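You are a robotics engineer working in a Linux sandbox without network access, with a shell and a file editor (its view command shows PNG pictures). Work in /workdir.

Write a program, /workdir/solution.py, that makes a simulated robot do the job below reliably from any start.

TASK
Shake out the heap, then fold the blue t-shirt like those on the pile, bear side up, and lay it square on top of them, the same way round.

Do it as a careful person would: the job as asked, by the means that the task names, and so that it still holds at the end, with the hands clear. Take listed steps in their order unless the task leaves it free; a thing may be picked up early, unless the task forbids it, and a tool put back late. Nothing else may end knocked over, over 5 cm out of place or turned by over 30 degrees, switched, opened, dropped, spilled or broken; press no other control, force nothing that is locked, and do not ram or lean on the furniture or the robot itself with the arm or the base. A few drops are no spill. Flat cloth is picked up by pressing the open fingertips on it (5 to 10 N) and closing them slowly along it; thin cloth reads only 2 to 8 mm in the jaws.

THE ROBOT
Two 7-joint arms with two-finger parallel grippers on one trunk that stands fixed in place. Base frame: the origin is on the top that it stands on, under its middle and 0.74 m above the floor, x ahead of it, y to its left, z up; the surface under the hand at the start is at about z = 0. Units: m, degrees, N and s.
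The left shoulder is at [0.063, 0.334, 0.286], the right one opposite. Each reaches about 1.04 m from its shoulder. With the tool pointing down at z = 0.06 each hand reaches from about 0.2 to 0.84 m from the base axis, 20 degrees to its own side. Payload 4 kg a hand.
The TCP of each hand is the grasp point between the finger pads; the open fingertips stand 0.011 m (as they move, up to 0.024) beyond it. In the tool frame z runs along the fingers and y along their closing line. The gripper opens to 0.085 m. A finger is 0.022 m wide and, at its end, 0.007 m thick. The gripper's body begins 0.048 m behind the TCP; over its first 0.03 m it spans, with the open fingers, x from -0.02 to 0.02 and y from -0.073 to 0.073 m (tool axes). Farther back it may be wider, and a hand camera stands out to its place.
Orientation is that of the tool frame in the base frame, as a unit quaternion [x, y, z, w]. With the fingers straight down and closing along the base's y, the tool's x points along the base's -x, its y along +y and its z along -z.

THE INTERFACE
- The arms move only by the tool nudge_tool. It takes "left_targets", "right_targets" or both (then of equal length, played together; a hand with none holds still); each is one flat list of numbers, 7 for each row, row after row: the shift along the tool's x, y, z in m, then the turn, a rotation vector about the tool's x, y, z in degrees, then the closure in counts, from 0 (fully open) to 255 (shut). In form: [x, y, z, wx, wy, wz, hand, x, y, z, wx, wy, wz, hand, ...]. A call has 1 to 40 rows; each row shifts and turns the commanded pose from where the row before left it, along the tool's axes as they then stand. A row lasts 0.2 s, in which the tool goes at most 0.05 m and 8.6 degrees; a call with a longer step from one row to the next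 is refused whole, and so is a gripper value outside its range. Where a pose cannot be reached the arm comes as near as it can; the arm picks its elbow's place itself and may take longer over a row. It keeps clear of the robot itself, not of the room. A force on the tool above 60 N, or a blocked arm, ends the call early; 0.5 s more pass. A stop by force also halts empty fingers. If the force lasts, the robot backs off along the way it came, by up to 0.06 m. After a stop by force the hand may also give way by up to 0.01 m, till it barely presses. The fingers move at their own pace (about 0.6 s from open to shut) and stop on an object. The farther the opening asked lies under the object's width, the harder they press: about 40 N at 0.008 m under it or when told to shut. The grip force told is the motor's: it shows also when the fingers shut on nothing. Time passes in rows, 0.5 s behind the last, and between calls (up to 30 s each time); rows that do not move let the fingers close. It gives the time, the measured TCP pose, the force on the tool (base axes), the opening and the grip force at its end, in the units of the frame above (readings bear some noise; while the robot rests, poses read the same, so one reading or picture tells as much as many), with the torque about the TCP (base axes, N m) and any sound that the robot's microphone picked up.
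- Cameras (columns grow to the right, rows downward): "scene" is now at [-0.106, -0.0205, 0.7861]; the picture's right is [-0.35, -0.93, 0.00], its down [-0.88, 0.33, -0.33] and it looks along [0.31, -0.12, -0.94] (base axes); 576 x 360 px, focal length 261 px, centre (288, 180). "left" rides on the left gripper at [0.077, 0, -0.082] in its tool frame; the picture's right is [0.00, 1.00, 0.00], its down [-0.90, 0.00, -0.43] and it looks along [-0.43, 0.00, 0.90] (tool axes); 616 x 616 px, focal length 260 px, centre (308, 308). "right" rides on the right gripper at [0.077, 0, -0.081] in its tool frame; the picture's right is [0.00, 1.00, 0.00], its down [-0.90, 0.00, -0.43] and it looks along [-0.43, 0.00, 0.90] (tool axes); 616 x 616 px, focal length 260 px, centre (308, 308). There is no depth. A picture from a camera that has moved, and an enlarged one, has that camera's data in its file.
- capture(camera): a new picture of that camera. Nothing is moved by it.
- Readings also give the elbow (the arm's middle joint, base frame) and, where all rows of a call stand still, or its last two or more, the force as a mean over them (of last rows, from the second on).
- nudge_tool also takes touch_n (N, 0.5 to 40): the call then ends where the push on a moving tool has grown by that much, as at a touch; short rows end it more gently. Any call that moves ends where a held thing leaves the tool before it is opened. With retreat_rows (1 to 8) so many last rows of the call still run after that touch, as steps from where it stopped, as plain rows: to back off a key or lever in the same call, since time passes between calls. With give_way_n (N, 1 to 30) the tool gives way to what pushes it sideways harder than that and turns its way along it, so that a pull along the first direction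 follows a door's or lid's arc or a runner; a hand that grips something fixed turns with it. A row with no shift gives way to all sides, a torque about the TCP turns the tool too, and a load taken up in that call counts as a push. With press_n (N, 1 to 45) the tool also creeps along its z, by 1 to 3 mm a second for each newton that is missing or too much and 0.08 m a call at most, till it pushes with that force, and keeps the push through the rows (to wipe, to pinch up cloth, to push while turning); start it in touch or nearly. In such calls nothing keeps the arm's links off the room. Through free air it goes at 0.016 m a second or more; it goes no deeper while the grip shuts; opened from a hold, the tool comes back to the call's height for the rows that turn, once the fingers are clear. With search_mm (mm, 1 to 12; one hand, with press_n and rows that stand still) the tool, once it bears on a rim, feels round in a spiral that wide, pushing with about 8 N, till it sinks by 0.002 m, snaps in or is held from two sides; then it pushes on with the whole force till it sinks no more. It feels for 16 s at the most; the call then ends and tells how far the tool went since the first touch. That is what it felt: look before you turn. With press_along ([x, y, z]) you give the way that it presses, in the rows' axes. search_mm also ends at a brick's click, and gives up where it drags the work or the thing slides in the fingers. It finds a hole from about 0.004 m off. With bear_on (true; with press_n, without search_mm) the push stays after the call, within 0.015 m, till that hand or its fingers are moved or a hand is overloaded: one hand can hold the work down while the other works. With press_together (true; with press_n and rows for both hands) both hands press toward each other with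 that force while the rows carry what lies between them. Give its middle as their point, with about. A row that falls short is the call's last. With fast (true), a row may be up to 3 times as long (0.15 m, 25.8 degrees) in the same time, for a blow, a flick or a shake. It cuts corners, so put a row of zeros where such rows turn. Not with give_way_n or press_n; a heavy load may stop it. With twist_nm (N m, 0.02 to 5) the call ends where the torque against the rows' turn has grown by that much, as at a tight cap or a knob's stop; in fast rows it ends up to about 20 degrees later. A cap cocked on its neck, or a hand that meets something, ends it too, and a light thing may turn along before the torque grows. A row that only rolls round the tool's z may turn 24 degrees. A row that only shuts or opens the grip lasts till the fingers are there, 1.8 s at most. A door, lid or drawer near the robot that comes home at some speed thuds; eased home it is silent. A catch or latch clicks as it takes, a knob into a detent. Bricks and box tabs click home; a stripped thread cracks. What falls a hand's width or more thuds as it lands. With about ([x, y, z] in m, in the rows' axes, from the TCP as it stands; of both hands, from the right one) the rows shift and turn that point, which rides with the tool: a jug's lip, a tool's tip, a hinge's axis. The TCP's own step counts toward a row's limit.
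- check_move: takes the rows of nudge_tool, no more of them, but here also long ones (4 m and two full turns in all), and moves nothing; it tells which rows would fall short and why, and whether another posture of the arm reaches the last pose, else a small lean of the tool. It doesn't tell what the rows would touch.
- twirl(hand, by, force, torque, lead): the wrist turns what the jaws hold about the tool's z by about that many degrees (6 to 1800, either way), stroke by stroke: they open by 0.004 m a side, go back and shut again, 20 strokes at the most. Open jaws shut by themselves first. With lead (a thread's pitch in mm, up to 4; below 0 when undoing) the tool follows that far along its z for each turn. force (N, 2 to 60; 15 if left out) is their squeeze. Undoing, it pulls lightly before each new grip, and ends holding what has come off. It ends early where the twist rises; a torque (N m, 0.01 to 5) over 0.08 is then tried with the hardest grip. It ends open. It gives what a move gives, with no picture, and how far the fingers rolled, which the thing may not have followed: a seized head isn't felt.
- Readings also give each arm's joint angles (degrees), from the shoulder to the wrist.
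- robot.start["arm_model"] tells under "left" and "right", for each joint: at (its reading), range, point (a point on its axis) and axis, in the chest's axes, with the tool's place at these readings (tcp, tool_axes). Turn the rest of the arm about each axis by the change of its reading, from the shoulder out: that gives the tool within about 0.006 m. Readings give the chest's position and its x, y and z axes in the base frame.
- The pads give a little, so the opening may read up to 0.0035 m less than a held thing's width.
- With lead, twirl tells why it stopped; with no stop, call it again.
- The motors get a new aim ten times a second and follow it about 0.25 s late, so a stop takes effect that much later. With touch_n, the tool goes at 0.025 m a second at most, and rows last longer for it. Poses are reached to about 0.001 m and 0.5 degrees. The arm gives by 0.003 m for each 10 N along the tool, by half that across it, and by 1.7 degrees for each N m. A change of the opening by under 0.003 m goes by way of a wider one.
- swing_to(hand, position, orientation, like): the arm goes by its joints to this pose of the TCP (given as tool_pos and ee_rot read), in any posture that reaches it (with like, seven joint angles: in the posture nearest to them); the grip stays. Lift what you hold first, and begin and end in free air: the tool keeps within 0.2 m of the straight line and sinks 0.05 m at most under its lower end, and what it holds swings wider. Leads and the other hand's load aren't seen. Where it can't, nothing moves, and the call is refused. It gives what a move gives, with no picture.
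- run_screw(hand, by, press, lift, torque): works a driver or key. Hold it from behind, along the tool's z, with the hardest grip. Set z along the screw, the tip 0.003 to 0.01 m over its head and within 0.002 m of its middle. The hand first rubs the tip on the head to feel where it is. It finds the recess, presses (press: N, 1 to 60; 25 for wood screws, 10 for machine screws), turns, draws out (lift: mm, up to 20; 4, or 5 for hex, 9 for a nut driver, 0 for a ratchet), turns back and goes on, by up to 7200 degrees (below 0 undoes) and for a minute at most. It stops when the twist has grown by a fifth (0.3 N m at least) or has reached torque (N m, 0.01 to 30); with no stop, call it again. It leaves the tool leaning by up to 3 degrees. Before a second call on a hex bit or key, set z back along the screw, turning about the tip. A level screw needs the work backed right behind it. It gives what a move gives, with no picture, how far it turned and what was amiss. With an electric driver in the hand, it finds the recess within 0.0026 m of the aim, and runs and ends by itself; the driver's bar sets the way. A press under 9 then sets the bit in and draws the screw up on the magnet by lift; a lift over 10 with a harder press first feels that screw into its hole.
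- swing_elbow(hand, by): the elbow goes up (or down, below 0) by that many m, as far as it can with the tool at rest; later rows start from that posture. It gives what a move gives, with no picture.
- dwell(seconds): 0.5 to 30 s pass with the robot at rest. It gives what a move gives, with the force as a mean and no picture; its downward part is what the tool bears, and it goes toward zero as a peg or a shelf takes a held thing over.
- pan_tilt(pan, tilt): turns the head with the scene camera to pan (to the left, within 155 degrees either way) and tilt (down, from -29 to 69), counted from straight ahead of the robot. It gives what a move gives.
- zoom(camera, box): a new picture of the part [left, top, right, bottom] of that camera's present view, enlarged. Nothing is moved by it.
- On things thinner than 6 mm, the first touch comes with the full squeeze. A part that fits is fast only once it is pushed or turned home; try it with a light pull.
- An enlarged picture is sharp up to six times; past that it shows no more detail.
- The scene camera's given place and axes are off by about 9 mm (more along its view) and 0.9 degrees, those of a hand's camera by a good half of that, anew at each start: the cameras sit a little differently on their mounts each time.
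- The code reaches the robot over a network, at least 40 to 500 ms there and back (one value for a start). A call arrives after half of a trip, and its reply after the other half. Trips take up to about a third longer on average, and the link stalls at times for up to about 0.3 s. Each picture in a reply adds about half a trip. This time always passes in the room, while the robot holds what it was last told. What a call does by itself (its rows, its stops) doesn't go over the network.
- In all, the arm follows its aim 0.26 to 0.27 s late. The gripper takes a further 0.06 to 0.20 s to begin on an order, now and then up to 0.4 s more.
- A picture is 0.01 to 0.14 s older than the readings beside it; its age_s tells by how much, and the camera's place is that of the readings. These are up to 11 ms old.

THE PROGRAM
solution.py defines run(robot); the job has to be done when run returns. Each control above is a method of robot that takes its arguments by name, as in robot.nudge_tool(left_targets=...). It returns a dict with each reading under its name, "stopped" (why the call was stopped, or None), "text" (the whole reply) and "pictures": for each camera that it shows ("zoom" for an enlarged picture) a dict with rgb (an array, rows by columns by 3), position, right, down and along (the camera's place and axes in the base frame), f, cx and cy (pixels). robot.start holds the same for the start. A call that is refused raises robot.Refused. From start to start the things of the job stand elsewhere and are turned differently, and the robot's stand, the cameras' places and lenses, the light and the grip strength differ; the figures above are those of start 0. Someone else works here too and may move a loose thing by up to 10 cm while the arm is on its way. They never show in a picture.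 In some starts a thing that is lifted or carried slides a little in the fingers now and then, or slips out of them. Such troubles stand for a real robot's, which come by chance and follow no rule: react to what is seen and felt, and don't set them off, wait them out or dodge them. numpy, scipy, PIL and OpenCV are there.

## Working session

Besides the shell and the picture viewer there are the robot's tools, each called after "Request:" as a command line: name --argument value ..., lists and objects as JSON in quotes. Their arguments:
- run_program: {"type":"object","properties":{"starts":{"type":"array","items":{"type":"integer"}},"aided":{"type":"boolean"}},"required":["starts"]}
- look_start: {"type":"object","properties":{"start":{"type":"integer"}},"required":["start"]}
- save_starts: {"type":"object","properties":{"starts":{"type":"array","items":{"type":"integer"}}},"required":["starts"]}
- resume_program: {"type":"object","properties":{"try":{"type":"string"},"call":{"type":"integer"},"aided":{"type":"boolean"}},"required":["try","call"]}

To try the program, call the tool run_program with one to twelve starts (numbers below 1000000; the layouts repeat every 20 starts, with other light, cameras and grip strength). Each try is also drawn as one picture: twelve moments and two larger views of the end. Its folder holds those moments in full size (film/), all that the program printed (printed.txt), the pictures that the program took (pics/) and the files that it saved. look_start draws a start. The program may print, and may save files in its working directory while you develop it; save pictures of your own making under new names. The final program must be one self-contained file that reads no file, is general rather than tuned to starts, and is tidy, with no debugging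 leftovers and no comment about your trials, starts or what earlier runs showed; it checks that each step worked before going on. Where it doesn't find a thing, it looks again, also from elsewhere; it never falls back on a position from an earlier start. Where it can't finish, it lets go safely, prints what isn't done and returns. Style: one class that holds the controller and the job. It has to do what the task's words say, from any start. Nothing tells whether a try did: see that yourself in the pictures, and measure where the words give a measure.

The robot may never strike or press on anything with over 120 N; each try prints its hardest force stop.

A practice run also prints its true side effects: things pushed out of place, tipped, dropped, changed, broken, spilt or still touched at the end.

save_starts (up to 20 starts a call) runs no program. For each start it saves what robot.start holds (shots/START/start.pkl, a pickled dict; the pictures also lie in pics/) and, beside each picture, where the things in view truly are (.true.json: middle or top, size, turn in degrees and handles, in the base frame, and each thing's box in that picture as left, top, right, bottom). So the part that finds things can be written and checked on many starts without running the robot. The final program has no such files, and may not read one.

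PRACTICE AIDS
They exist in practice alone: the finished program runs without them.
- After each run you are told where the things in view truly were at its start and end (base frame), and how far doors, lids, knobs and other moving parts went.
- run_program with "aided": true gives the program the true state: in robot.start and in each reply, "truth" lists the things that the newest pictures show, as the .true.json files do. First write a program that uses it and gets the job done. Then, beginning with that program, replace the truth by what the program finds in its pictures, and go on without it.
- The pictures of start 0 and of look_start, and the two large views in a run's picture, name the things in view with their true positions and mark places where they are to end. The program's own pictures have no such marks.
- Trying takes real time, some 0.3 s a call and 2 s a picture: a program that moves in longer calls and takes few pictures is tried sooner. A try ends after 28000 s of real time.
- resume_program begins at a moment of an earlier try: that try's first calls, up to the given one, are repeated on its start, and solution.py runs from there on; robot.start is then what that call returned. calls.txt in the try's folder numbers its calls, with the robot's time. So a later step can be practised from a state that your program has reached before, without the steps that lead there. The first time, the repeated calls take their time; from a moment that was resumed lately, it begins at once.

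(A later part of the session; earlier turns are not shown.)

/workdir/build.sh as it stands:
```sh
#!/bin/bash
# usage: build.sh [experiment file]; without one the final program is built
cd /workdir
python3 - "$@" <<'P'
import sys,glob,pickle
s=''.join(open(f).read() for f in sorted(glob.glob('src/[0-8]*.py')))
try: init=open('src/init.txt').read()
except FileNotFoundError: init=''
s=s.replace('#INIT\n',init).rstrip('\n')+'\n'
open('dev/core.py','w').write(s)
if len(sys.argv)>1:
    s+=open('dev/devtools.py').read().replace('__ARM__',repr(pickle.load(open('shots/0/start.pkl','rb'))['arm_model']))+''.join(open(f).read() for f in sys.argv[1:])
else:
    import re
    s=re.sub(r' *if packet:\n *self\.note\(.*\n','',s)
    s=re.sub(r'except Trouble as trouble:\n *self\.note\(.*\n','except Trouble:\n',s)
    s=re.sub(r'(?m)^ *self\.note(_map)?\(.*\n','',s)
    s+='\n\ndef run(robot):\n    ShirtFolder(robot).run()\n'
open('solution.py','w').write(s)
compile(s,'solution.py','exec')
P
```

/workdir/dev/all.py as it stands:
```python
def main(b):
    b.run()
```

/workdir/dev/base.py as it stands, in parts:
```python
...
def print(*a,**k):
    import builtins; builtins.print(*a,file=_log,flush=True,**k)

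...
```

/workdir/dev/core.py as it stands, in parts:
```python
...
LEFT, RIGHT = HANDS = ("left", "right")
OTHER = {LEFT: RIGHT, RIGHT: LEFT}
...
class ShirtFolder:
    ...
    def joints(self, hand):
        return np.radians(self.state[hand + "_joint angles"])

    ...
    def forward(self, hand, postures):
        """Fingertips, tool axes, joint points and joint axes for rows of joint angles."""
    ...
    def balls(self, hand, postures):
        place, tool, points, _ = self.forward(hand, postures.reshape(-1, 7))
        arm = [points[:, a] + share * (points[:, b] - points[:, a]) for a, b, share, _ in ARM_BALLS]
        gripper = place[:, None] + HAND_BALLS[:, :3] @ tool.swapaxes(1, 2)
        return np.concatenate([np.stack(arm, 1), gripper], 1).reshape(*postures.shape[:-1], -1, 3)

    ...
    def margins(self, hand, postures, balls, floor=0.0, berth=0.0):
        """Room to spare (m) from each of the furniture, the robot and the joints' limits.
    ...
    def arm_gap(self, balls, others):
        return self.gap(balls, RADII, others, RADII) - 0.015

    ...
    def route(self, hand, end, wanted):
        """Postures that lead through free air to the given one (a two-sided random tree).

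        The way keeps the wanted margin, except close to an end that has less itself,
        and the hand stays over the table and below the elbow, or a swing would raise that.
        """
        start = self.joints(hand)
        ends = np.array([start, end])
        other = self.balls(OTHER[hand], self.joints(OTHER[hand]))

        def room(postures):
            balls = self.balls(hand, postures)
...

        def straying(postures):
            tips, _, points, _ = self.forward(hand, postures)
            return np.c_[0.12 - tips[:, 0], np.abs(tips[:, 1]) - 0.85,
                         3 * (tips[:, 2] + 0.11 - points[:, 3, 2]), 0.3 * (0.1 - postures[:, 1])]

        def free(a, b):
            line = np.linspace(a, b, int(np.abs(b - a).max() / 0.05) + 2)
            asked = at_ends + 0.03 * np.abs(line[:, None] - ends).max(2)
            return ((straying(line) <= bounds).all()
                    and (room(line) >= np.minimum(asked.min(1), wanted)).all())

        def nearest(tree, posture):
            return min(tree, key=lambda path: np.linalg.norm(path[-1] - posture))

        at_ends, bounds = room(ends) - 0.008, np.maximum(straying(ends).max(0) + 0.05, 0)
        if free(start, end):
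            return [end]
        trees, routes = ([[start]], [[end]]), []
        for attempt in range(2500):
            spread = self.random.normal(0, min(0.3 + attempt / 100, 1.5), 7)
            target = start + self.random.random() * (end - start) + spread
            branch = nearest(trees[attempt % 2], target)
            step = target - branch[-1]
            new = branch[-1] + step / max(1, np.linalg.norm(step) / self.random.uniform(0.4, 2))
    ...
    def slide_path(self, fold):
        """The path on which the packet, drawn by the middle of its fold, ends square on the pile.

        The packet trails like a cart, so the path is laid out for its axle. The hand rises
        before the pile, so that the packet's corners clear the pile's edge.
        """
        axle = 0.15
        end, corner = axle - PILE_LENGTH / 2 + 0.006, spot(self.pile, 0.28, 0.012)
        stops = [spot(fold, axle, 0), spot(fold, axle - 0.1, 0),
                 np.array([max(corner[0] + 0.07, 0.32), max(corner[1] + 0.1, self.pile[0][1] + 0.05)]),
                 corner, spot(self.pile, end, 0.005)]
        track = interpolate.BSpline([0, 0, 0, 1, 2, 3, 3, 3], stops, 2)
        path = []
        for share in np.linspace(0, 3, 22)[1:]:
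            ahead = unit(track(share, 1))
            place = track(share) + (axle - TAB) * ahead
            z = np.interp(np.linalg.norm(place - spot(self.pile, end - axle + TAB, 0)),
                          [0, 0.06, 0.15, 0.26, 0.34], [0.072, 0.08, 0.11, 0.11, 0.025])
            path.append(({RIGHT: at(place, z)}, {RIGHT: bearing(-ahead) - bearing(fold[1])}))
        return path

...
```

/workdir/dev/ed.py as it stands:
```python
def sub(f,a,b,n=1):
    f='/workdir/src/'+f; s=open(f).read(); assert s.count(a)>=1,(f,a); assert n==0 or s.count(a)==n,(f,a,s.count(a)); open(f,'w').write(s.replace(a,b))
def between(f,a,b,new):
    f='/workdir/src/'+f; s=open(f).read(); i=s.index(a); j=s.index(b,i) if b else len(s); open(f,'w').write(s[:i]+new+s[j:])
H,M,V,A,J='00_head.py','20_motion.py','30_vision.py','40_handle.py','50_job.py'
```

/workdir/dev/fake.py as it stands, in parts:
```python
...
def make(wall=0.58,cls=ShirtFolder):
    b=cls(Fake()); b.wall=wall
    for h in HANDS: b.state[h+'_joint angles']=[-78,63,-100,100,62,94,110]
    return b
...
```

Request:
resume_program --try "025_start204" --call 200

```text
start 204: the program crashed; ended at 523 s after 0 calls; force stops 0; side effects: none; picture: runs/031_start204/film.png
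truly, at the start (base frame, m): blue t-shirt middle [0.041, -0.137, 0.032], its own corners (two of the hem, then the upper outer ends) [[0.046, -0.216, 0.001], [0.036, -0.144, 0.001], [0.139, -0.088, 0.001], [-0.036, -0.192, 0.001]], the middle of its top edge [0.063, -0.053, 0.005], 21% lying open
truly, at the end (base frame, m): blue t-shirt middle [0.316, 0.013, 0.006], its own corners (two of the hem, then the upper outer ends) [[0.504, 0.122, 0.005], [0.495, -0.169, 0.002], [0.215, -0.148, 0.006], [0.234, 0.144, 0.001]], the middle of its top edge [0.124, 0.043, 0.004], 87% lying open; guest towel middle [0.297, 0.399, 0.023], its own corners [[0.422, 0.428, 0.001], [0.309, 0.441, 0.004], [0.151, 0.456, 0.003], [0.284, 0.357, 0.017]], 18% lying open
t: 522.5
left_tool_pos: [0.4977, 0.1238, 0.1466]
left_ee_rot: [0.944, 0.001, 0.33, -0.002]
left_ft_force: [0.6, -0.4, -0.1]
left_ft_torque: [0.02, 0.03, 0.04]
left_gripper_width: 0.0248
left_finger_force: 0.0
left_joint angles: [-8.2, 57.0, -80.4, 126.3, -77.1, -81.6, 58.9]
left_elbow: [0.399, 0.3904, 0.519]
right_tool_pos: [0.5005, -0.1588, 0.1512]
right_ee_rot: [0.953, 0.001, 0.303, 0.003]
right_ft_force: [-0.3, 0.6, 1.1]
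right_ft_torque: [-0.03, 0.0, 0.03]
right_gripper_width: 0.0249
right_finger_force: 0.1
right_joint angles: [-16.5, 65.1, -92.1, 126.6, 101.7, 89.8, -112.0]
right_elbow: [0.4203, -0.4495, 0.4669]
left joints allow a turn about the tool's z of: [120.0, -240.0]
right joints allow a turn about the tool's z of: [70.0, -290.0]
chest position: [-0.0001, 0.0001, 0.2857]
chest axes: [[1.0, 0.0, 0.0], [0.0, 1.0, 0.0], [0.0, 0.0, 1.0]]
head pan, tilt: [-4.9, 60.0]
probe only
```

Request:
resume_program --try "025_start204" --call 220

```text
start 204: the program crashed; ended at 572 s after 0 calls; force stops 0; side effects: none; picture: runs/032_start204/film.png
truly, at the start (base frame, m): blue t-shirt middle [0.041, -0.137, 0.032], its own corners (two of the hem, then the upper outer ends) [[0.046, -0.216, 0.001], [0.036, -0.144, 0.001], [0.139, -0.088, 0.001], [-0.036, -0.192, 0.001]], the middle of its top edge [0.063, -0.053, 0.005], 21% lying open
truly, at the end (base frame, m): blue t-shirt middle [0.316, 0.013, 0.006], its own corners (two of the hem, then the upper outer ends) [[0.504, 0.122, 0.005], [0.495, -0.169, 0.002], [0.215, -0.148, 0.006], [0.234, 0.144, 0.001]], the middle of its top edge [0.124, 0.043, 0.004], 87% lying open; guest towel middle [0.297, 0.399, 0.023], its own corners [[0.422, 0.428, 0.001], [0.309, 0.441, 0.004], [0.151, 0.456, 0.003], [0.284, 0.357, 0.017]], 18% lying open
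t: 571.7
left_tool_pos: [0.5104, 0.1371, 0.1329]
left_ee_rot: [0.082, 0.974, -0.059, 0.201]
left_ft_force: [0.5, -0.3, -0.3]
left_ft_torque: [0.01, 0.01, 0.03]
left_gripper_width: 0.0248
left_finger_force: 0.0
left_joint angles: [-23.0, 53.7, -78.6, 117.2, -94.1, -56.8, -86.9]
left_elbow: [0.36, 0.4704, 0.539]
right_tool_pos: [0.2075, 0.1964, 0.1349]
right_ee_rot: [0.045, 0.999, 0.002, -0.024]
right_ft_force: [-0.4, 0.6, 1.0]
right_ft_torque: [-0.03, -0.01, 0.03]
right_gripper_width: 0.0249
right_finger_force: 0.1
right_joint angles: [41.0, 64.3, -76.4, 77.3, 59.4, 82.2, 61.5]
right_elbow: [0.3513, -0.0915, 0.4719]
chest position: [-0.0001, 0.0001, 0.2857]
chest axes: [[1.0, 0.0, 0.0], [0.0, 1.0, 0.0], [0.0, 0.0, 1.0]]
head pan, tilt: [-4.9, 60.0]
probe only
```

Request:
resume_program --try "025_start204" --call 267

```text
start 204: the program crashed; ended at 703 s after 0 calls; force stops 0; side effects: none; picture: runs/033_start204/film.png
truly, at the start (base frame, m): blue t-shirt middle [0.041, -0.137, 0.032], its own corners (two of the hem, then the upper outer ends) [[0.046, -0.216, 0.001], [0.036, -0.144, 0.001], [0.139, -0.088, 0.001], [-0.036, -0.192, 0.001]], the middle of its top edge [0.063, -0.053, 0.005], 21% lying open
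truly, at the end (base frame, m): blue t-shirt middle [0.442, 0.0, 0.018], its own corners (two of the hem, then the upper outer ends) [[0.522, 0.044, 0.007], [0.509, -0.053, 0.011], [0.45, -0.059, 0.023], [0.379, 0.074, 0.018]], the middle of its top edge [0.545, 0.015, 0.002], 25% lying open; guest towel middle [0.297, 0.399, 0.023], its own corners [[0.422, 0.428, 0.001], [0.309, 0.441, 0.004], [0.151, 0.456, 0.003], [0.284, 0.357, 0.017]], 18% lying open
t: 702.4
left_tool_pos: [0.545, 0.0706, 0.1346]
left_ee_rot: [0.24, 0.8, 0.043, 0.548]
left_ft_force: [0.6, -0.1, 0.1]
left_ft_torque: [0.01, 0.05, 0.01]
left_gripper_width: 0.0164
left_finger_force: 0.0
left_joint angles: [1.4, 75.4, -65.1, 135.2, -29.9, -105.0, -108.6]
left_elbow: [0.461, 0.3284, 0.396]
right_tool_pos: [0.5283, -0.1027, 0.1432]
right_ee_rot: [0.879, 0.267, 0.394, -0.015]
right_ft_force: [-0.3, 0.6, 1.3]
right_ft_torque: [-0.04, 0.02, 0.03]
right_gripper_width: 0.0165
right_finger_force: 0.1
right_joint angles: [-17.2, 67.9, -84.7, 131.7, 123.9, 79.0, -90.2]
right_elbow: [0.4273, -0.4555, 0.4479]
left joints allow a turn about the tool's z of: [360.0, -90.0]
right joints allow a turn about the tool's z of: [110.0, -350.0]
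chest position: [-0.0001, 0.0001, 0.2857]
chest axes: [[1.0, 0.0, 0.0], [0.0, 1.0, 0.0], [0.0, 0.0, 1.0]]
head pan, tilt: [-4.9, 60.0]
probe only
```

```bash
cd /workdir && grep -n 'STOP\|REFUSED\|!!' runs/027_start204/log.txt | cut -c1-400; head -45 runs/027_start204/log.txt | grep -v truth | cut -c1-220
```

```text
3:[2] swing_to real 2.2 t=751.5 approach<calibrate | l [0.455, 0.2433, 0.1449] w 0.0212 F [0.0, -0.4, -0.4] q [-58, 64, -86, 114, -133, -50, -137] m 0.065 dq 3 like [-58, 67, -89, 114, -129, -53, -140] !! stops so far: 2, the hardest at 60 N
4:[3] swing_to real 0.5 t=752.8 approach<calibrate | l [0.4531, 0.2133, 0.144] w 0.0212 F [0.1, 0.3, -0.1] q [-55, 66, -86, 115, -133, -47, -140] m 0.066 dq 3 like [-55, 68, -88, 115, -130, -49, -144] !! stops so far: 2, the hardest at 60 N
5:[4] swing_elbow real 0.5 t=754.1 approach<calibrate | l [0.453, 0.2133, 0.144] w 0.0212 F [0.0, 0.4, -0.1] q [-55, 67, -88, 115, -131, -49, -142] m 0.066 !! stops so far: 2, the hardest at 60 N
6:[5] nudge_tool real 1.0 t=756.4 calibrate | l [0.452, 0.2128, 0.0502] w 0.0 F [0.3, -0.5, -0.3] q [-52, 74, -75, 118, -118, -38, -146] m 0.063 e 1.6 !! stops so far: 2, the hardest at 60 N
9:[7] nudge_tool real 0.8 t=758.6 calibrate | l [0.4532, 0.2118, 0.1441] w 0.0 F [0.4, 0.2, -0.5] q [-55, 67, -87, 115, -131, -48, -143] m 0.066 e 1.4 !! stops so far: 2, the hardest at 60 N
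10:[8] swing_to real 3.6 t=767.3 approach<calibrate | r [0.4522, -0.3666, 0.1449] w 0.0257 F [-1.4, -0.8, 0.0] q [-66, 94, -114, 105, 63, 89, 38] m 0.066 dq 3 like [-65, 96, -117, 106, 65, 92, 36] !! stops so far: 2, the hardest at 60 N
11:[9] swing_to real 0.6 t=768.5 approach<calibrate | r [0.4535, -0.3636, 0.1439] w 0.0257 F [-0.3, -0.1, -0.3] q [-66, 94, -115, 106, 64, 89, 40] m 0.065 dq 3 like [-65, 96, -117, 105, 65, 92, 39] !! stops so far: 2, the hardest at 60 N
12:[10] swing_elbow real 0.5 t=769.8 approach<calibrate | r [0.4534, -0.3633, 0.1438] w 0.0257 F [0.4, 0.4, 0.3] q [-65, 96, -117, 106, 65, 91, 39] m 0.060 !! stops so far: 2, the hardest at 60 N
13:[11] nudge_tool real 1.1 t=772.1 calibrate | r [0.4521, -0.3641, 0.0502] w 0.0 F [-0.7, -0.2, 0.1] q [-67, 105, -109, 108, 74, 89, 44] m 0.030 e 1.9 !! stops so far: 2, the hardest at 60 N
16:[13] nudge_tool real 0.9 t=774.4 calibrate | r [0.4514, -0.3629, 0.1439] w 0.0 F [0.6, 0.1, -0.1] q [-65, 96, -117, 106, 65, 91, 39] m 0.060 e 1.6 !! stops so far: 2, the hardest at 60 N
17:[14] swing_to real 1.2 t=776.9 approach<calibrate | r [0.2988, -0.3438, 0.1437] w 0.0 F [0.5, 0.2, -0.2] q [-88, 79, -104, 131, 48, 67, 45] m 0.030 dq 1 like [-88, 79, -105, 131, 49, 68, 44] !! stops so far: 2, the hardest at 60 N
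18:[15] nudge_tool real 1.1 t=779.2 calibrate | r [0.2976, -0.3422, 0.0482] w 0.0 F [-0.5, 0.7, -0.1] q [-87, 88, -89, 134, 66, 62, 44] m 0.020 e 1.7 !! stops so far: 2, the hardest at 60 N
21:[17] nudge_tool real 0.9 t=781.4 calibrate | r [0.2982, -0.3415, 0.1437] w 0.0 F [0.9, -0.2, -0.4] q [-88, 78, -104, 131, 49, 66, 44] m 0.029 e 1.7 !! stops so far: 2, the hardest at 60 N
22:[18] swing_to real 1.1 t=783.5 approach<calibrate | l [0.2778, 0.0848, 0.144] w 0.0 F [0.1, -0.4, 0.3] q [-35, 58, -87, 132, -131, -36, -149] m 0.028 dq 3 like [-35, 61, -89, 131, -129, -38, -152] !! stops so far: 2, the hardest at 60 N
23:[19] swing_elbow real 0.7 t=784.9 approach<calibrate | l [0.2782, 0.0848, 0.1439] w 0.0 F [0.2, -0.2, -0.8] q [-35, 60, -89, 132, -129, -38, -152] m 0.028 !! stops so far: 2, the hardest at 60 N
24:[20] nudge_tool real 1.2 t=787.2 calibrate | l [0.2783, 0.0842, 0.047] w 0.0 F [-0.5, 0.4, 0.1] q [-26, 63, -64, 135, -110, -19, -158] m 0.019 e 1.8 !! stops so far: 2, the hardest at 60 N
27:[22] nudge_tool real 0.9 t=789.3 calibrate | l [0.2778, 0.0861, 0.1433] w 0.0 F [0.4, -0.9, 0.2] q [-36, 59, -88, 131, -131, -37, -149] m 0.028 e 1.9 !! stops so far: 2, the hardest at 60 N
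28:[23] swing_to real 1.2 t=791.5 approach<calibrate | r [0.3996, -0.2634, 0.1436] w 0.0 F [-0.2, -0.6, -0.2] q [-67, 63, -86, 122, 42, 47, 48] m 0.053 dq 1 like [-67, 64, -87, 122, 43, 47, 46] !! stops so far: 2, the hardest at 60 N
29:[24] nudge_tool real 1.1 t=793.8 calibrate | r [0.3986, -0.2639, 0.0487] w 0.0 F [0.1, 0.2, -1.6] q [-62, 69, -70, 126, 55, 33, 46] m 0.043 e 0.8 !! stops so far: 2, the hardest at 60 N
32:[26] nudge_tool real 0.8 t=795.9 calibrate | r [0.3987, -0.2639, 0.1441] w 0.0 F [0.3, -1.3, 0.3] q [-67, 63, -86, 122, 42, 46, 47] m 0.051 e 0.9 !! stops so far: 2, the hardest at 60 N
35:[27] swing_to real 2.5 t=800.9 approach<look_down | r [0.2874, -0.5868, 0.1811] w 0.0 F [-0.3, -0.6, 0.4] q [-92, 47, -71, 98, 32, 82, 120] m 0.084 dq 1 like [-92, 48, -71, 98, 32, 83, 119] !! stops so far: 2, the hardest at 60 N
36:[28] swing_to real 1.6 t=804.1 approach<look_down | r [0.1342, -0.6574, 0.2803] w 0.0 F [-0.9, -0.6, 0.6] q [-107, 39, -62, 84, 26, 104, 162] m 0.026 dq 1 like [-107, 39, -62, 84, 27, 105, 161] !! stops so far: 2, the hardest at 60 N
37:[29] nudge_tool real 1.0 t=806.5 look_down<find_pile | r [0.1342, -0.6574, 0.2802] w 0.0856 F [-0.5, 0.6, 0.2] q [-107, 39, -62, 84, 26, 104, 162] m 0.026 e 0.1 !! stops so far: 2, the hardest at 60 N
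40:[31] nudge_tool real 0.8 t=809.0 look_down<find_pile | r [0.1341, -0.6574, 0.2801] w 0.0247 F [-0.6, 0.3, -0.1] q [-107, 39, -62, 84, 26, 104, 162] m 0.026 e 0.2 !! stops so far: 2, the hardest at 60 N
43:[32] swing_to real 0.8 t=811.0 approach<look_down | r [0.0809, -0.6744, 0.2806] w 0.0247 F [0.5, 1.1, -0.1] q [-115, 42, -67, 83, 32, 107, 165] m 0.018 dq 0 like [-115, 42, -67, 83, 32, 107, 164] !! stops so far: 2, the hardest at 60 N
44:[33] nudge_tool real 1.0 t=813.3 look_down<find_pile | r [0.081, -0.6744, 0.2805] w 0.0852 F [-0.3, 0.2, -0.1] q [-115, 42, -67, 83, 32, 107, 165] m 0.018 e 0.1 !! stops so far: 2, the hardest at 60 N
47:[35] nudge_tool real 0.8 t=815.6 look_down<find_pile | r [0.081, -0.6744, 0.2805] w 0.0246 F [0.1, -0.8, -0.2] q [-115, 42, -67, 83, 32, 107, 165] m 0.018 e 0.1 !! stops so far: 2, the hardest at 60 N
49:[36] swing_to real 1.3 t=818.5 retire<park | l [0.4175, 0.3749, 0.1654] w 0.0 F [0.3, -0.7, 0.0] q [-68, 58, -94, 115, -127, -70, -124] m 0.072 dq 4 like [-67, 61, -98, 115, -124, -74, -127] !! stops so far: 2, the hardest at 60 N
50:[37] swing_to real 1.0 t=820.6 retire<park | l [0.3646, 0.5611, 0.2034] w 0.0 F [-0.4, 0.6, -0.8] q [-86, 59, -99, 106, -123, -89, -111] m 0.065 dq 5 like [-84, 63, -103, 106, -120, -94, -115] !! stops so far: 2, the hardest at 60 N
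51:[38] swing_to real 1.6 t=824.1 retire<park | r [0.3639, -0.5599, 0.2028] w 0.0246 F [-0.2, 0.3, -0.4] q [-85, 61, -102, 106, 59, 92, 116] m 0.057 dq 2 like [-84, 63, -103, 106, 60, 94, 115] !! stops so far: 2, the hardest at 60 N
55:[40] swing_to real 2.1 t=829.0 approach<pinch | r [0.4549, -0.3333, 0.1626] w 0.0246 F [0.5, 0.1, 0.1] q [-49, 57, -91, 109, 60, 78, 62] m 0.040 dq 2 like [-49, 59, -93, 109, 61, 81, 60] !! stops so far: 2, the hardest at 60 N
56:[41] swing_to real 1.7 t=832.9 approach<pinch | r [0.3886, -0.0958, 0.1248] w 0.0246 F [0.3, -0.2, 0.4] q [-13, 54, -81, 113, 61, 66, 6] m 0.024 dq 3 like [-13, 57, -84, 113, 63, 69, 4] !! stops so far: 2, the hardest at 60 N
57:[42] swing_to real 1.4 t=835.6 approach<pinch | r [0.2918, 0.0039, 0.1047] w 0.0246 F [0.4, 0.0, -0.3] q [8, 53, -75, 114, 62, 59, -25] m 0.017 dq 3 like [7, 56, -79, 115, 64, 62, -27] !! stops so far: 2, the hardest at 60 N
58:[43] swing_elbow real 0.6 t=836.9 approach<pinch<take_edges | r [0.2915, 0.0035, 0.1045] w 0.0246 F [-0.4, -0.5, 0.9] q [7, 56, -78, 114, 64, 62, -27] m 0.033 !! stops so far: 2, the hardest at 60 N
59:[44] nudge_tool real 3.0 t=838.8 pinch<take_edges | r [0.3595, -0.0014, 0.0352] w 0.038 F [0.2, 0.1, 0.4] q [4, 65, -71, 110, 73, 59, -20] m 0.064 e 1.9 !! stops so far: 2, the hardest at 60 N
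60:[45] nudge_tool real 8.9 t=841.3 pinch<take_edges | r [0.376, -0.0003, 0.0286] w 0.004 F [-2.1, -0.3, 6.2] q [4, 66, -70, 108, 73, 59, -18] m 0.061 e 6.9 !! stops so far: 2, the hardest at 60 N
61:[46] nudge_tool real 26.9 t=849.5  | r [0.3021, -0.6944, 0.0487] w 0.0036 F [-0.4, 0.9, 0.1] q [-96, 75, -84, 106, 79, 83, 152] m 0.053 e 2.8 !! stops so far: 2, the hardest at 60 N
64:[48] nudge_tool real 4.6 t=851.3  | r [0.2724, -0.7067, 0.0492] w 0.0036 F [-1.1, -0.1, -0.1] q [-101, 74, -84, 108, 78, 82, 146] m 0.068 e 3.3 !! stops so far: 2, the hardest at 60 N
67:[50] nudge_tool real 7.0 t=853.6  | r [0.2212, -0.6854, 0.0953] w 0.0036 F [0.4, -0.7, 0.2] q [-104, 65, -85, 113, 72, 85, 120] m 0.077 e 2.3 !! stops so far: 2, the hardest at 60 N
70:[52] nudge_tool real 6.1 t=855.7  | r [0.1832, -0.6565, 0.1342] w 0.0036 F [-0.2, 0.1, -0.1] q [-104, 56, -85, 116, 64, 87, 100] m 0.069 e 2.8 !! stops so far: 2, the hardest at 60 N
73:[54] nudge_tool real 5.7 t=857.6  | r [0.1502, -0.6338, 0.1331] w 0.0036 F [-0.7, 0.3, 0.0] q [-110, 54, -84, 120, 60, 84, 91] m 0.059 e 2.1 !! stops so far: 2, the hardest at 60 N
76:[56] nudge_tool real 6.6 t=859.4  | r [0.1138, -0.6166, 0.1349] w 0.0036 F [0.6, 0.6, 0.0] q [-113, 51, -84, 124, 59, 83, 82] m 0.046 e 3.3 !! stops so far: 2, the hardest at 60 N
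79:[58] nudge_tool real 6.7 t=861.4  | r [0.0696, -0.5994, 0.1212] w 0.0036 F [1.1, -1.2, -1.1] q [-117, 50, -81, 129, 60, 82, 78] m 0.034 e 2.4 !! stops so far: 2, the hardest at 60 N
82:[60] nudge_tool real 9.3 t=863.5  | r [0.0185, -0.582, 0.1035] w 0.0036 F [1.2, 1.0, 0.2] q [-128, 55, -81, 129, 60, 82, 85] m 0.034 e 2.0 !! stops so far: 2, the hardest at 60 N
85:[62] nudge_tool real 8.4 t=865.6  | r [-0.0412, -0.5624, 0.0949] w 0.0036 F [0.6, 0.5, -0.1] q [-138, 57, -79, 129, 61, 85, 92] m 0.034 e 2.0 !! stops so far: 2, the hardest at 60 N
88:[64] nudge_tool real 8.5 t=868.3 smooth_off | r [-0.0696, -0.5526, 0.0968] w 0.0163 F [0.6, -0.2, -0.4] q [-144, 57, -80, 131, 63, 85, 97] m 0.030 e 1.3 !! stops so far: 2, the hardest at 60 N
89:[65] nudge_tool real 5.1 t=869.8 smooth_off | r [-0.0702, -0.5523, 0.1972] w 0.0163 F [-0.2, 1.0, -1.0] q [-153, 47, -94, 123, 50, 95, 108] m 0.050 e 2.0 !! stops so far: 2, the hardest at 60 N
93:[67] swing_to real 1.4 t=873.3 approach<smooth_out | r [0.2693, -0.6567, 0.1865] w 0.0163 F [0.1, 0.3, 0.7] q [-121, 79, -104, 100, 47, 82, 123] m 0.084 dq 1 like [-120, 80, -105, 100, 48, 83, 122] !! stops so far: 2, the hardest at 60 N
94:[68] swing_to real 1.3 t=876.2 approach<smooth_out | r [0.0139, -0.5796, 0.1423] w 0.0163 F [0.3, -0.2, -0.2] q [-130, 68, -103, 129, 58, 105, 160] m 0.023 dq 0 like [-130, 68, -103, 129, 58, 105, 160] !! stops so far: 2, the hardest at 60 N
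95:[69] nudge_tool real 2.0 t=877.7 smooth_out | r [0.0128, -0.5801, 0.1005] w 0.0253 F [-0.3, 0.4, 0.2] q [-128, 73, -98, 132, 64, 103, 158] m 0.028 e 1.2 !! stops so far: 2, the hardest at 60 N
96:[70] nudge_tool real 18.7 t=882.1 smooth_out | r [0.0129, -0.5802, 0.0807] w 0.0847 F [-0.9, -0.9, 0.9] q [-128, 75, -95, 133, 68, 102, 156] m 0.024 e 10.0 !! stops so far: 2, the hardest at 60 N
97:[71] nudge_tool real 5.0 t=883.4 smooth_out | r [0.0145, -0.5794, 0.1434] w 0.085 F [0.2, -0.7, 0.1] q [-130, 68, -103, 129, 58, 104, 161] m 0.025 e 1.2 !! stops so far: 2, the hardest at 60 N
98:[72] nudge_tool real 3.5 t=885.2 smooth_out | r [0.0565, -0.5922, 0.0994] w 0.0252 F [0.5, -0.8, 0.1] q [-121, 71, -95, 128, 64, 100, 155] m 0.036 e 2.0 !! stops so far: 2, the hardest at 60 N
99:[73] nudge_tool real 15.6 t=889.5 smooth_out | r [0.0571, -0.5915, 0.0821] w 0.0855 F [-0.1, 0.3, 0.9] q [-120, 73, -92, 129, 66, 99, 153] m 0.034 e 8.8 !! stops so far: 2, the hardest at 60 N
100:[74] nudge_tool real 4.7 t=890.8 smooth_out | r [0.0571, -0.5933, 0.1445] w 0.0854 F [-0.4, -0.9, -0.1] q [-122, 66, -100, 125, 58, 102, 158] m 0.031 e 2.1 !! stops so far: 2, the hardest at 60 N
101:[75] nudge_tool real 3.3 t=892.6 smooth_out | r [0.0987, -0.6094, 0.1] w 0.0253 F [0.3, 0.2, -0.1] q [-114, 71, -92, 122, 64, 100, 154] m 0.038 e 1.5 !! stops so far: 2, the hardest at 60 N
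102:[76] nudge_tool real 14.7 t=896.9 smooth_out | r [0.0984, -0.6096, 0.0794] w 0.0851 F [0.8, 0.5, -0.3] q [-113, 73, -90, 123, 66, 98, 153] m 0.042 e 11.3 !! stops so far: 2, the hardest at 60 N
103:[77] nudge_tool real 4.5 t=898.2 smooth_out | r [0.0996, -0.607, 0.1423] w 0.0851 F [-0.1, -0.6, -0.2] q [-115, 66, -96, 120, 58, 101, 156] m 0.033 e 1.2 !! stops so far: 2, the hardest at 60 N
104:[78] nudge_tool real 1.6 t=900.9 let_go<smooth_out | r [0.0985, -0.6074, 0.2422] w 0.0253 F [-0.3, -1.0, -0.1] q [-118, 57, -106, 110, 48, 111, 162] m 0.009 e 0.9 !! stops so far: 2, the hardest at 60 N
[1] capture real 0.6 t=747.4 capture<survey
[2] swing_to real 2.2 t=751.5 approach<calibrate | l [0.455, 0.2433, 0.1449] w 0.0212 F [0.0, -0.4, -0.4] q [-58, 64, -86, 114, -133, -50, -137] m 0.065 dq 3 like [-58, 67, -89, 114, -129, -53, -140] !! stops so far: 2, 
[3] swing_to real 0.5 t=752.8 approach<calibrate | l [0.4531, 0.2133, 0.144] w 0.0212 F [0.1, 0.3, -0.1] q [-55, 66, -86, 115, -133, -47, -140] m 0.066 dq 3 like [-55, 68, -88, 115, -130, -49, -144] !! stops so far: 2, t
[4] swing_elbow real 0.5 t=754.1 approach<calibrate | l [0.453, 0.2133, 0.144] w 0.0212 F [0.0, 0.4, -0.1] q [-55, 67, -88, 115, -131, -49, -142] m 0.066 !! stops so far: 2, the hardest at 60 N
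[5] nudge_tool real 1.0 t=756.4 calibrate | l [0.452, 0.2128, 0.0502] w 0.0 F [0.3, -0.5, -0.3] q [-52, 74, -75, 118, -118, -38, -146] m 0.063 e 1.6 !! stops so far: 2, the hardest at 60 N
[6] zoom real 0.6 t=756.4 close_up<sight_fingertips<calibrate
[7] nudge_tool real 0.8 t=758.6 calibrate | l [0.4532, 0.2118, 0.1441] w 0.0 F [0.4, 0.2, -0.5] q [-55, 67, -87, 115, -131, -48, -143] m 0.066 e 1.4 !! stops so far: 2, the hardest at 60 N
[8] swing_to real 3.6 t=767.3 approach<calibrate | r [0.4522, -0.3666, 0.1449] w 0.0257 F [-1.4, -0.8, 0.0] q [-66, 94, -114, 105, 63, 89, 38] m 0.066 dq 3 like [-65, 96, -117, 106, 65, 92, 36] !! stops so far: 2, the ha
[9] swing_to real 0.6 t=768.5 approach<calibrate | r [0.4535, -0.3636, 0.1439] w 0.0257 F [-0.3, -0.1, -0.3] q [-66, 94, -115, 106, 64, 89, 40] m 0.065 dq 3 like [-65, 96, -117, 105, 65, 92, 39] !! stops so far: 2, the h
[10] swing_elbow real 0.5 t=769.8 approach<calibrate | r [0.4534, -0.3633, 0.1438] w 0.0257 F [0.4, 0.4, 0.3] q [-65, 96, -117, 106, 65, 91, 39] m 0.060 !! stops so far: 2, the hardest at 60 N
[11] nudge_tool real 1.1 t=772.1 calibrate | r [0.4521, -0.3641, 0.0502] w 0.0 F [-0.7, -0.2, 0.1] q [-67, 105, -109, 108, 74, 89, 44] m 0.030 e 1.9 !! stops so far: 2, the hardest at 60 N
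[12] zoom real 0.5 t=772.1 close_up<sight_fingertips<calibrate
[13] nudge_tool real 0.9 t=774.4 calibrate | r [0.4514, -0.3629, 0.1439] w 0.0 F [0.6, 0.1, -0.1] q [-65, 96, -117, 106, 65, 91, 39] m 0.060 e 1.6 !! stops so far: 2, the hardest at 60 N
[14] swing_to real 1.2 t=776.9 approach<calibrate | r [0.2988, -0.3438, 0.1437] w 0.0 F [0.5, 0.2, -0.2] q [-88, 79, -104, 131, 48, 67, 45] m 0.030 dq 1 like [-88, 79, -105, 131, 49, 68, 44] !! stops so far: 2, the harde
[15] nudge_tool real 1.1 t=779.2 calibrate | r [0.2976, -0.3422, 0.0482] w 0.0 F [-0.5, 0.7, -0.1] q [-87, 88, -89, 134, 66, 62, 44] m 0.020 e 1.7 !! stops so far: 2, the hardest at 60 N
[16] zoom real 0.6 t=779.2 close_up<sight_fingertips<calibrate
[17] nudge_tool real 0.9 t=781.4 calibrate | r [0.2982, -0.3415, 0.1437] w 0.0 F [0.9, -0.2, -0.4] q [-88, 78, -104, 131, 49, 66, 44] m 0.029 e 1.7 !! stops so far: 2, the hardest at 60 N
[18] swing_to real 1.1 t=783.5 approach<calibrate | l [0.2778, 0.0848, 0.144] w 0.0 F [0.1, -0.4, 0.3] q [-35, 58, -87, 132, -131, -36, -149] m 0.028 dq 3 like [-35, 61, -89, 131, -129, -38, -152] !! stops so far: 2, the
[19] swing_elbow real 0.7 t=784.9 approach<calibrate | l [0.2782, 0.0848, 0.1439] w 0.0 F [0.2, -0.2, -0.8] q [-35, 60, -89, 132, -129, -38, -152] m 0.028 !! stops so far: 2, the hardest at 60 N
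[20] nudge_tool real 1.2 t=787.2 calibrate | l [0.2783, 0.0842, 0.047] w 0.0 F [-0.5, 0.4, 0.1] q [-26, 63, -64, 135, -110, -19, -158] m 0.019 e 1.8 !! stops so far: 2, the hardest at 60 N
[21] zoom real 0.5 t=787.2 close_up<sight_fingertips<calibrate
[22] nudge_tool real 0.9 t=789.3 calibrate | l [0.2778, 0.0861, 0.1433] w 0.0 F [0.4, -0.9, 0.2] q [-36, 59, -88, 131, -131, -37, -149] m 0.028 e 1.9 !! stops so far: 2, the hardest at 60 N
[23] swing_to real 1.2 t=791.5 approach<calibrate | r [0.3996, -0.2634, 0.1436] w 0.0 F [-0.2, -0.6, -0.2] q [-67, 63, -86, 122, 42, 47, 48] m 0.053 dq 1 like [-67, 64, -87, 122, 43, 47, 46] !! stops so far: 2, the harde
[24] nudge_tool real 1.1 t=793.8 calibrate | r [0.3986, -0.2639, 0.0487] w 0.0 F [0.1, 0.2, -1.6] q [-62, 69, -70, 126, 55, 33, 46] m 0.043 e 0.8 !! stops so far: 2, the hardest at 60 N
[25] zoom real 0.6 t=793.8 close_up<sight_fingertips<calibrate
[26] nudge_tool real 0.8 t=795.9 calibrate | r [0.3987, -0.2639, 0.1441] w 0.0 F [0.3, -1.3, 0.3] q [-67, 63, -86, 122, 42, 46, 47] m 0.051 e 0.9 !! stops so far: 2, the hardest at 60 N
   NOTE calibration [-0.004  0.005 -0.003 -0.005 -0.011  0.003] [ 0.054 -0.294  0.083 -0.272  0.007  0.328  0.085  0.365 -0.337 -0.06 ]
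   plan room 0.025 under way False lean 3 cpu 0.01
[27] swing_to real 2.5 t=800.9 approach<look_down | r [0.2874, -0.5868, 0.1811] w 0.0 F [-0.3, -0.6, 0.4] q [-92, 47, -71, 98, 32, 82, 120] m 0.084 dq 1 like [-92, 48, -71, 98, 32, 83, 119] !! stops so far: 2, the hardes
[28] swing_to real 1.6 t=804.1 approach<look_down | r [0.1342, -0.6574, 0.2803] w 0.0 F [-0.9, -0.6, 0.6] q [-107, 39, -62, 84, 26, 104, 162] m 0.026 dq 1 like [-107, 39, -62, 84, 27, 105, 161] !! stops so far: 2, the ha
[29] nudge_tool real 1.0 t=806.5 look_down<find_pile | r [0.1342, -0.6574, 0.2802] w 0.0856 F [-0.5, 0.6, 0.2] q [-107, 39, -62, 84, 26, 104, 162] m 0.026 e 0.1 !! stops so far: 2, the hardest at 60 N
[30] capture real 0.8 t=806.5 capture<look_down<find_pile
[31] nudge_tool real 0.8 t=809.0 look_down<find_pile | r [0.1341, -0.6574, 0.2801] w 0.0247 F [-0.6, 0.3, -0.1] q [-107, 39, -62, 84, 26, 104, 162] m 0.026 e 0.2 !! stops so far: 2, the hardest at 60 N
   NOTE pile [ 0.031 -0.587] -18.434417724609375 [0.227 0.189]
   plan room 0.019 under way False lean 3 cpu 0.01
[32] swing_to real 0.8 t=811.0 approach<look_down | r [0.0809, -0.6744, 0.2806] w 0.0247 F [0.5, 1.1, -0.1] q [-115, 42, -67, 83, 32, 107, 165] m 0.018 dq 0 like [-115, 42, -67, 83, 32, 107, 164] !! stops so far: 2, the 
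[33] nudge_tool real 1.0 t=813.3 look_down<find_pile | r [0.081, -0.6744, 0.2805] w 0.0852 F [-0.3, 0.2, -0.1] q [-115, 42, -67, 83, 32, 107, 165] m 0.018 e 0.1 !! stops so far: 2, the hardest at 60 N
[34] capture real 0.7 t=813.3 capture<look_down<find_pile
```

```bash
cd /workdir && cat > solution.py <<'E'
def run(robot):
    print('\n'.join(l for l in robot.start['text'].split('\n') if not any(w in l for w in ('chest','head pan','torque','finger_force','width','ee_rot','allow a turn'))))
    raise SystemExit('probe only')
E
```

```text
(no output)
```

Request:
resume_program --try "025_start204" --call 269

```text
start 204: the program crashed; ended at 707 s after 0 calls; force stops 2, the hardest at 60 N; side effects: none; picture: runs/034_start204/film.png
truly, at the start (base frame, m): blue t-shirt middle [0.041, -0.137, 0.032], its own corners (two of the hem, then the upper outer ends) [[0.046, -0.216, 0.001], [0.036, -0.144, 0.001], [0.139, -0.088, 0.001], [-0.036, -0.192, 0.001]], the middle of its top edge [0.063, -0.053, 0.005], 21% lying open
truly, at the end (base frame, m): blue t-shirt middle [0.442, 0.0, 0.018], its own corners (two of the hem, then the upper outer ends) [[0.522, 0.044, 0.007], [0.509, -0.053, 0.011], [0.45, -0.059, 0.023], [0.379, 0.074, 0.018]], the middle of its top edge [0.545, 0.015, 0.002], 25% lying open; guest towel middle [0.297, 0.399, 0.023], its own corners [[0.422, 0.428, 0.001], [0.309, 0.441, 0.004], [0.151, 0.456, 0.003], [0.284, 0.357, 0.017]], 18% lying open
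t: 706.4
left_tool_pos: [0.5739, 0.262, 0.1307]
left_ft_force: [-0.3, -0.2, -0.5]
left_joint angles: [-16.5, 68.5, -71.2, 132.5, -52.7, -100.8, -105.6]
left_elbow: [0.425, 0.4494, 0.445]
right_tool_pos: [0.5287, -0.1024, 0.1428]
right_ft_force: [-0.4, 0.6, 1.0]
right_joint angles: [-17.2, 68.0, -84.6, 131.7, 124.1, 79.0, -90.2]
right_elbow: [0.4273, -0.4555, 0.4469]
stops so far: 2, the hardest at 60 N
stopped (left hand): the force on the tool passed its limit at 60 N (the readings are from after the stop); the commanded pose is now the measured one
probe only
```

Request:
resume_program --try "025_start204" --call 272

```text
start 204: the program crashed; ended at 714 s after 0 calls; force stops 2, the hardest at 60 N; side effects: none; picture: runs/035_start204/film.png
truly, at the start (base frame, m): blue t-shirt middle [0.041, -0.137, 0.032], its own corners (two of the hem, then the upper outer ends) [[0.046, -0.216, 0.001], [0.036, -0.144, 0.001], [0.139, -0.088, 0.001], [-0.036, -0.192, 0.001]], the middle of its top edge [0.063, -0.053, 0.005], 21% lying open
truly, at the end (base frame, m): blue t-shirt middle [0.442, 0.0, 0.018], its own corners (two of the hem, then the upper outer ends) [[0.522, 0.044, 0.007], [0.509, -0.053, 0.011], [0.45, -0.059, 0.023], [0.379, 0.074, 0.018]], the middle of its top edge [0.545, 0.015, 0.002], 25% lying open; guest towel middle [0.297, 0.399, 0.023], its own corners [[0.422, 0.428, 0.001], [0.309, 0.441, 0.004], [0.151, 0.456, 0.003], [0.284, 0.357, 0.017]], 18% lying open
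t: 713.5
left_tool_pos: [0.3523, 0.5611, 0.2031]
left_ft_force: [0.4, -0.3, -0.4]
left_joint angles: [-87.5, 58.8, -100.6, 107.5, -122.9, -89.4, -105.3]
left_elbow: [0.058, 0.6864, 0.508]
right_tool_pos: [0.5286, -0.1026, 0.1427]
right_ft_force: [-0.4, 0.6, 1.0]
right_joint angles: [-17.2, 68.0, -84.6, 131.7, 124.1, 79.0, -90.3]
right_elbow: [0.4273, -0.4555, 0.4469]
stops so far: 2, the hardest at 60 N
probe only
```

```bash
cd /workdir && cat dev/fake.py | head -60; cat dev/replan.py; cat > /tmp/b9.py <<'E'
import os; os.environ['OMP_NUM_THREADS']=os.environ['OPENBLAS_NUM_THREADS']='1'
import sys,re,json; sys.path.insert(0,'/workdir/dev')
from fake import *
np.set_printoptions(precision=3,suppress=True,linewidth=200)
b=make(); b.wall=0.584
a=np.radians([1.4, 75.4, -65.1, 135.2, -29.9, -105.0, -108.6]); e=np.radians([-84, 63, -103, 106, -120, -94, -108])
line=np.vstack([np.linspace(a,e,21)[:11],np.radians([-16.5, 68.5, -71.2, 132.5, -52.7, -100.8, -105.6])])
tips,T,_,_=b.forward(LEFT,line); m=b.margins(LEFT,line,b.balls(LEFT,line),0.11,0.025)
other=b.balls(RIGHT,np.radians([-17.2, 68.0, -84.6, 131.7, 124.1, 79.0, -90.2]))
for k in range(len(line)): print(np.degrees(line[k]).round(),tips[k],T[k][:,2],m[1,k].round(3),m[:,k].min().round(3),m[:,k].argmin(),b.arm_gap(b.balls(LEFT,line[k]),other).round(3))
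E
python3 /tmp/b9.py
```

```text
import pickle, numpy as np
from core import *
np.set_printoptions(precision=3,suppress=True,linewidth=200)
class Fake:
    class Refused(Exception): pass
    def __init__(s,i=13): s.start=pickle.load(open(f'/workdir/shots/{i}/start.pkl','rb'))
def make(wall=0.58,cls=ShirtFolder):
    b=cls(Fake()); b.wall=wall
    for h in HANDS: b.state[h+'_joint angles']=[-78,63,-100,100,62,94,110]
    return b
def lean(R): return np.degrees(np.arccos(-R[2,2])).round(), round(bearing(R[:,2]))
import time
NAMES='shelf wall handle side back low floor post own joint strain'.split()
def why(b,ways):
    t=time.time()
    try: i,way,post=b.plan(ways)
    except Trouble: return 'NONE %.1fs'%(time.time()-t)
    out=[];B={};room=1
    for h in post:
        P,B[h],m=b.rehearse(h,post[h][None],way); room=min(room,m.min())
        k,r,_=np.unravel_index(m.argmin(),m.shape)
        d=[round(np.degrees(np.linalg.norm(turn_between(a[h][1],c[h][1])))) for a,c in zip(ways[i],way)]
        out.append(f'{h[0]}:{NAMES[k]}@{r}/{len(P)}={m.min():.3f} {d}'.replace(', ',','))
    if len(B)==2: g=b.arm_gap(*B.values()).min(); out.append(f'arms {g:.3f}'); room=min(room,g)
    return f'{room:.3f} #{i} {time.time()-t:.1f}s '+' '.join(out)
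class Stop(Exception): pass
class Dry(ShirtFolder):
    def approach(s,ways): s.ways=ways; raise Stop(why(s,ways))
def dry(f,*a,**k):
    try: f(*a,**k)
    except Stop as e: return str(e)
import os; os.environ['OMP_NUM_THREADS']=os.environ['OPENBLAS_NUM_THREADS']='1'
import sys,re; sys.path.insert(0,'/workdir/dev')
from maps import *
from fake import *
from multiprocessing import Pool
class All(Dry):
    def first_with_room(s,steps): s.out=[dry(m,*a) for m,*a in steps]
def job(f):
    D=load(f); b=make(D['wall'],All); b.lane=D['lane']; b.pile=D['pile']; b.note=lambda *a:0
    sh=dict(mask=D['mask'],bear=D['bear'],outline=outline_of(D['mask']),middle=GRID[D['mask']].mean(0))
    if b.folded(sh): return
    c,body=b.sides_folded(sh)
    if str(c) not in sys.argv[2]: return
    b.fold_top(sh,body) if c==2 else b.fold_side(sh,body,HANDS[c],WIDTH-c*FLAP)
    return f"{D['name']} {c} wall {D['wall']:.3f} x {sh['outline'][:,0].min():.3f} {sh['outline'][:,0].max():.3f} y {sh['middle'][1]:.3f} "+' || '.join(o[:int(sys.argv[3])] for o in b.out)
F=[f'{d}/map{int(m.group(1)):03d}.pkl' for d in sorted(glob.glob(f'/workdir/runs/{sys.argv[1]}_start*')) for l in open(d+'/log.txt') if (m:=re.match(r'\[(\d+)\] zoom.*fold_up',l))]
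with Pool() as p: print(*[r for r in p.map(job,F,1) if r],sep='\n')
[   1.   75.  -65.  135.  -30. -105. -109.] [0.566 0.066 0.125] [ 0.898 -0.193 -0.395] 0.022 -0.047 6 0.081
[  -3.   75.  -67.  134.  -34. -104. -109.] [0.585 0.111 0.122] [ 0.899 -0.084 -0.43 ] 0.002 -0.043 6 0.118
[  -7.   74.  -69.  132.  -39. -104. -109.] [0.6   0.156 0.12 ] [ 0.885  0.021 -0.465] -0.013 -0.038 6 0.157
[ -11.   74.  -71.  131.  -43. -103. -109.] [0.609 0.202 0.117] [ 0.856  0.121 -0.502] -0.023 -0.032 6 0.184
[ -16.   73.  -73.  129.  -48. -103. -108.] [0.612 0.246 0.114] [ 0.815  0.211 -0.54 ] -0.028 -0.028 1 0.193
[ -20.   72.  -75.  128.  -52. -102. -108.] [0.611 0.29  0.112] [ 0.761  0.292 -0.579] -0.029 -0.029 1 0.205
[ -24.   72.  -76.  126.  -57. -102. -108.] [0.606 0.331 0.11 ] [ 0.698  0.36  -0.619] -0.025 -0.025 1 0.22
[ -28.   71.  -78.  125.  -61. -101. -108.] [0.596 0.369 0.108] [ 0.628  0.415 -0.659] -0.018 -0.018 1 0.238
[ -33.   70.  -80.  124.  -66. -101. -108.] [0.583 0.404 0.107] [ 0.552  0.456 -0.699] -0.008 -0.008 1 0.259
[ -37.   70.  -82.  122.  -70. -100. -108.] [0.567 0.436 0.106] [ 0.473  0.482 -0.738] 0.001 0.001 1 0.283
[ -41.   69.  -84.  121.  -75. -100. -108.] [0.549 0.464 0.106] [ 0.393  0.492 -0.776] 0.011 0.011 1 0.309
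[ -16.   68.  -71.  132.  -53. -101. -106.] [0.592 0.267 0.118] [ 0.794  0.237 -0.56 ] -0.008 -0.008 1 0.21
```

```bash
cd /workdir && cat dev/travels.py | head -40; python3 - <<'E'
import sys; sys.path.insert(0,'dev')
from ed import *
between(M,'        The way keeps the wanted margin, except','        def straying','''        The way keeps each margin as wanted, except close to an end that has less of it,
        and the hand stays over the table and below the elbow, or a swing would raise that.
        """
        start = self.joints(hand)
        ends = np.array([start, end])
        other = self.balls(OTHER[hand], self.joints(OTHER[hand]))

        def room(postures):
            balls, tips = self.balls(hand, postures), self.forward(hand, postures)[0]
            return np.vstack([self.margins(hand, postures, balls, 0.11, wanted),
                              self.arm_gap(balls, other), self.wall - 0.02 - tips[:, 0]])

''')
sub(M,'''            asked = at_ends + 0.03 * np.abs(line[:, None] - ends).max(2)
            return ((straying(line) <= bounds).all()
                    and (room(line) >= np.minimum(asked.min(1), wanted)).all())''','''            asked = at_ends[:, None] + 0.03 * np.abs(line[:, None] - ends).max(2)
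            return ((straying(line) <= bounds).all()
                    and (room(line) >= np.minimum(asked.min(2), wanted)).all())''')
sub(M,'''        at_ends, bounds = room(ends) - 0.008, np.maximum(straying(ends).max(0) + 0.05, 0)
''','''        at_ends = room(ends) - np.interp(room(ends), [0, 0.015], [0.003, 0.008])
        bounds = np.maximum(straying(ends).max(0) + 0.05, 0)
''')
sub(J,'[0, 0.06, 0.15, 0.26, 0.34], [0.072, 0.08, 0.11, 0.11, 0.025]','[0, 0.06, 0.12, 0.26, 0.34], [0.072, 0.115, 0.155, 0.11, 0.025]')
E
./build.sh dev/all.py
```

```text
import sys; sys.path.insert(0,'/workdir/dev')
from swings import *
from walls import WALL
def travels(runs):
    T=[]
    for s in swings(runs):
        if 'duck' in s['who']: continue
        if T and T[-1]['d']==s['d'] and T[-1]['h']==s['h'] and T[-1]['who']==s['who'] and s['n']-T[-1]['m']<=1+3*(s['n']<15): T[-1].update(end=s['like'],m=s['n']); T[-1]['via'].append(s['like'])
        else: T.append(dict(s,end=s['like'],m=s['n'],via=[s['like']],wall=WALL[int(s['d'].split('start')[1])%20]))
    return T
if __name__=='__main__':
    T=travels(['020','023']); print(len(T))
    E=np.array([t['end'] for t in T if 'approach' in t['who']]); A=np.array([t['a'] for t in T if 'get_ready' not in t['who']])
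    for X in (E,A):
        print(len(X))
        for j in range(7): print(j+1,np.percentile(X[:,j],[0,1,3,10,50,90,97,99,100]).round())
    print('ends');  [print(t['d'],t['n'],t['who'],t['h'],t['a'],t['end'],len(t['via'])) for t in T if 'approach' in t['who'] and (t['end'][2]>-20 or t['end'][5]<40)]
    print('starts'); [print(t['d'],t['n'],t['who'],t['h'],t['a'],len(t['via'])) for t in T if 'park<look' in t['who'] and (t['a'][2]>0 or t['a'][5]<0)]
```

```bash
cd /workdir && cat dev/swings.py | head -30; cat dev/sw.py | head -30
```

```text
import re,glob,numpy as np,json
def swings(runs):
    S=[]
    for r in runs:
        for d in sorted(glob.glob(f'/workdir/runs/{r}_start*')):
            q={}
            for l in open(d+'/log.txt'):
                m=re.match(r'\[(\d+)\] (\S+) real \S+ t=(\S+) (\S*)',l)
                if not m: continue
                before=dict(q)
                for h,j in re.findall(r'\| ([lr]) .*? q (\[.*?\])',l): q[h]=np.array(json.loads(j))
                if m.group(2)=='swing_to' and h in before:
                    S.append(dict(d=d[-12:],n=int(m.group(1)),who=m.group(4),h=h,a=before[h],got=q[h],like=np.array(json.loads(re.search(r'like (\[.*?\])',l).group(1))),other=q.get('lr'[h=='l'])))
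    return S
if __name__=='__main__':
    S=swings(['020','023'])
    A,G,L=(np.array([s[k] for s in S]) for k in ('a','got','like')); dq=np.abs(G-L).max(1)
    def rep(n,m): print(n,m.sum(),'>10:',(dq[m]>10).sum(),'>20:',(dq[m]>20).sum(),'>40:',(dq[m]>40).sum())
    neg=(L[:,1]<0)|(A[:,1]<0); rep('neg',neg)
    flip=(A[:,5]*L[:,5]<=0)&~neg; rep('flip',flip)
    rest=~neg&~flip
    for lo,hi in ((0,100),(100,115),(115,120),(120,125),(125,130),(130,150)): rep(f'elbow {lo}',rest&(L[:,3]>=lo)&(L[:,3]<hi))
    for lo,hi in ((0,35),(35,45),(45,60),(60,130)): rep(f'wrist {lo}',rest&(abs(L[:,5])>=lo)&(abs(L[:,5])<hi))
    st=np.abs(L-A)[:,:6].max(1)
    for lo,hi in ((0,15),(15,25),(25,33),(33,40),(40,200)): rep(f'step {lo}',rest&(st>=lo)&(st<hi))
    for k in np.flatnonzero((dq>10)&~neg): print(S[k]['d'],S[k]['n'],S[k]['who'],A[k],L[k],G[k])
    print(sorted({(s['d'],s['who'],s['h'],s['n']//25*25) for s,n in zip(S,neg) if n}))
import sys,re,glob
tot=0
for d in sorted(glob.glob(f'/workdir/runs/{sys.argv[1]}_start*')):
    L=open(d+'/log.txt').read().split('\n'); C=open(d+'/calls.txt').read().split('\n'); last={}
    for l in L:
        m=re.match(r'\[(\d+)\]',l)
        if not m: continue
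        dq=re.findall(r'dq (\d+)',l); tot+=bool(dq)
        for h,p,q in re.findall(r'\| ([lr]) (\[[^]]*\]).*? q (\[[^]]*\])',l):
            if dq and int(dq[0])>=12 or 'swing' in l and 'STOP' in l:
                print(d[-7:],m.group(1),h,l.split()[5],p,'from',last.get(h),'got',q,'dq',dq, re.findall(r' m (\S+)',l))
            last[h]=q
        if 'REFUSED' in l: print(d[-7:],l[:200])
print(tot)
```

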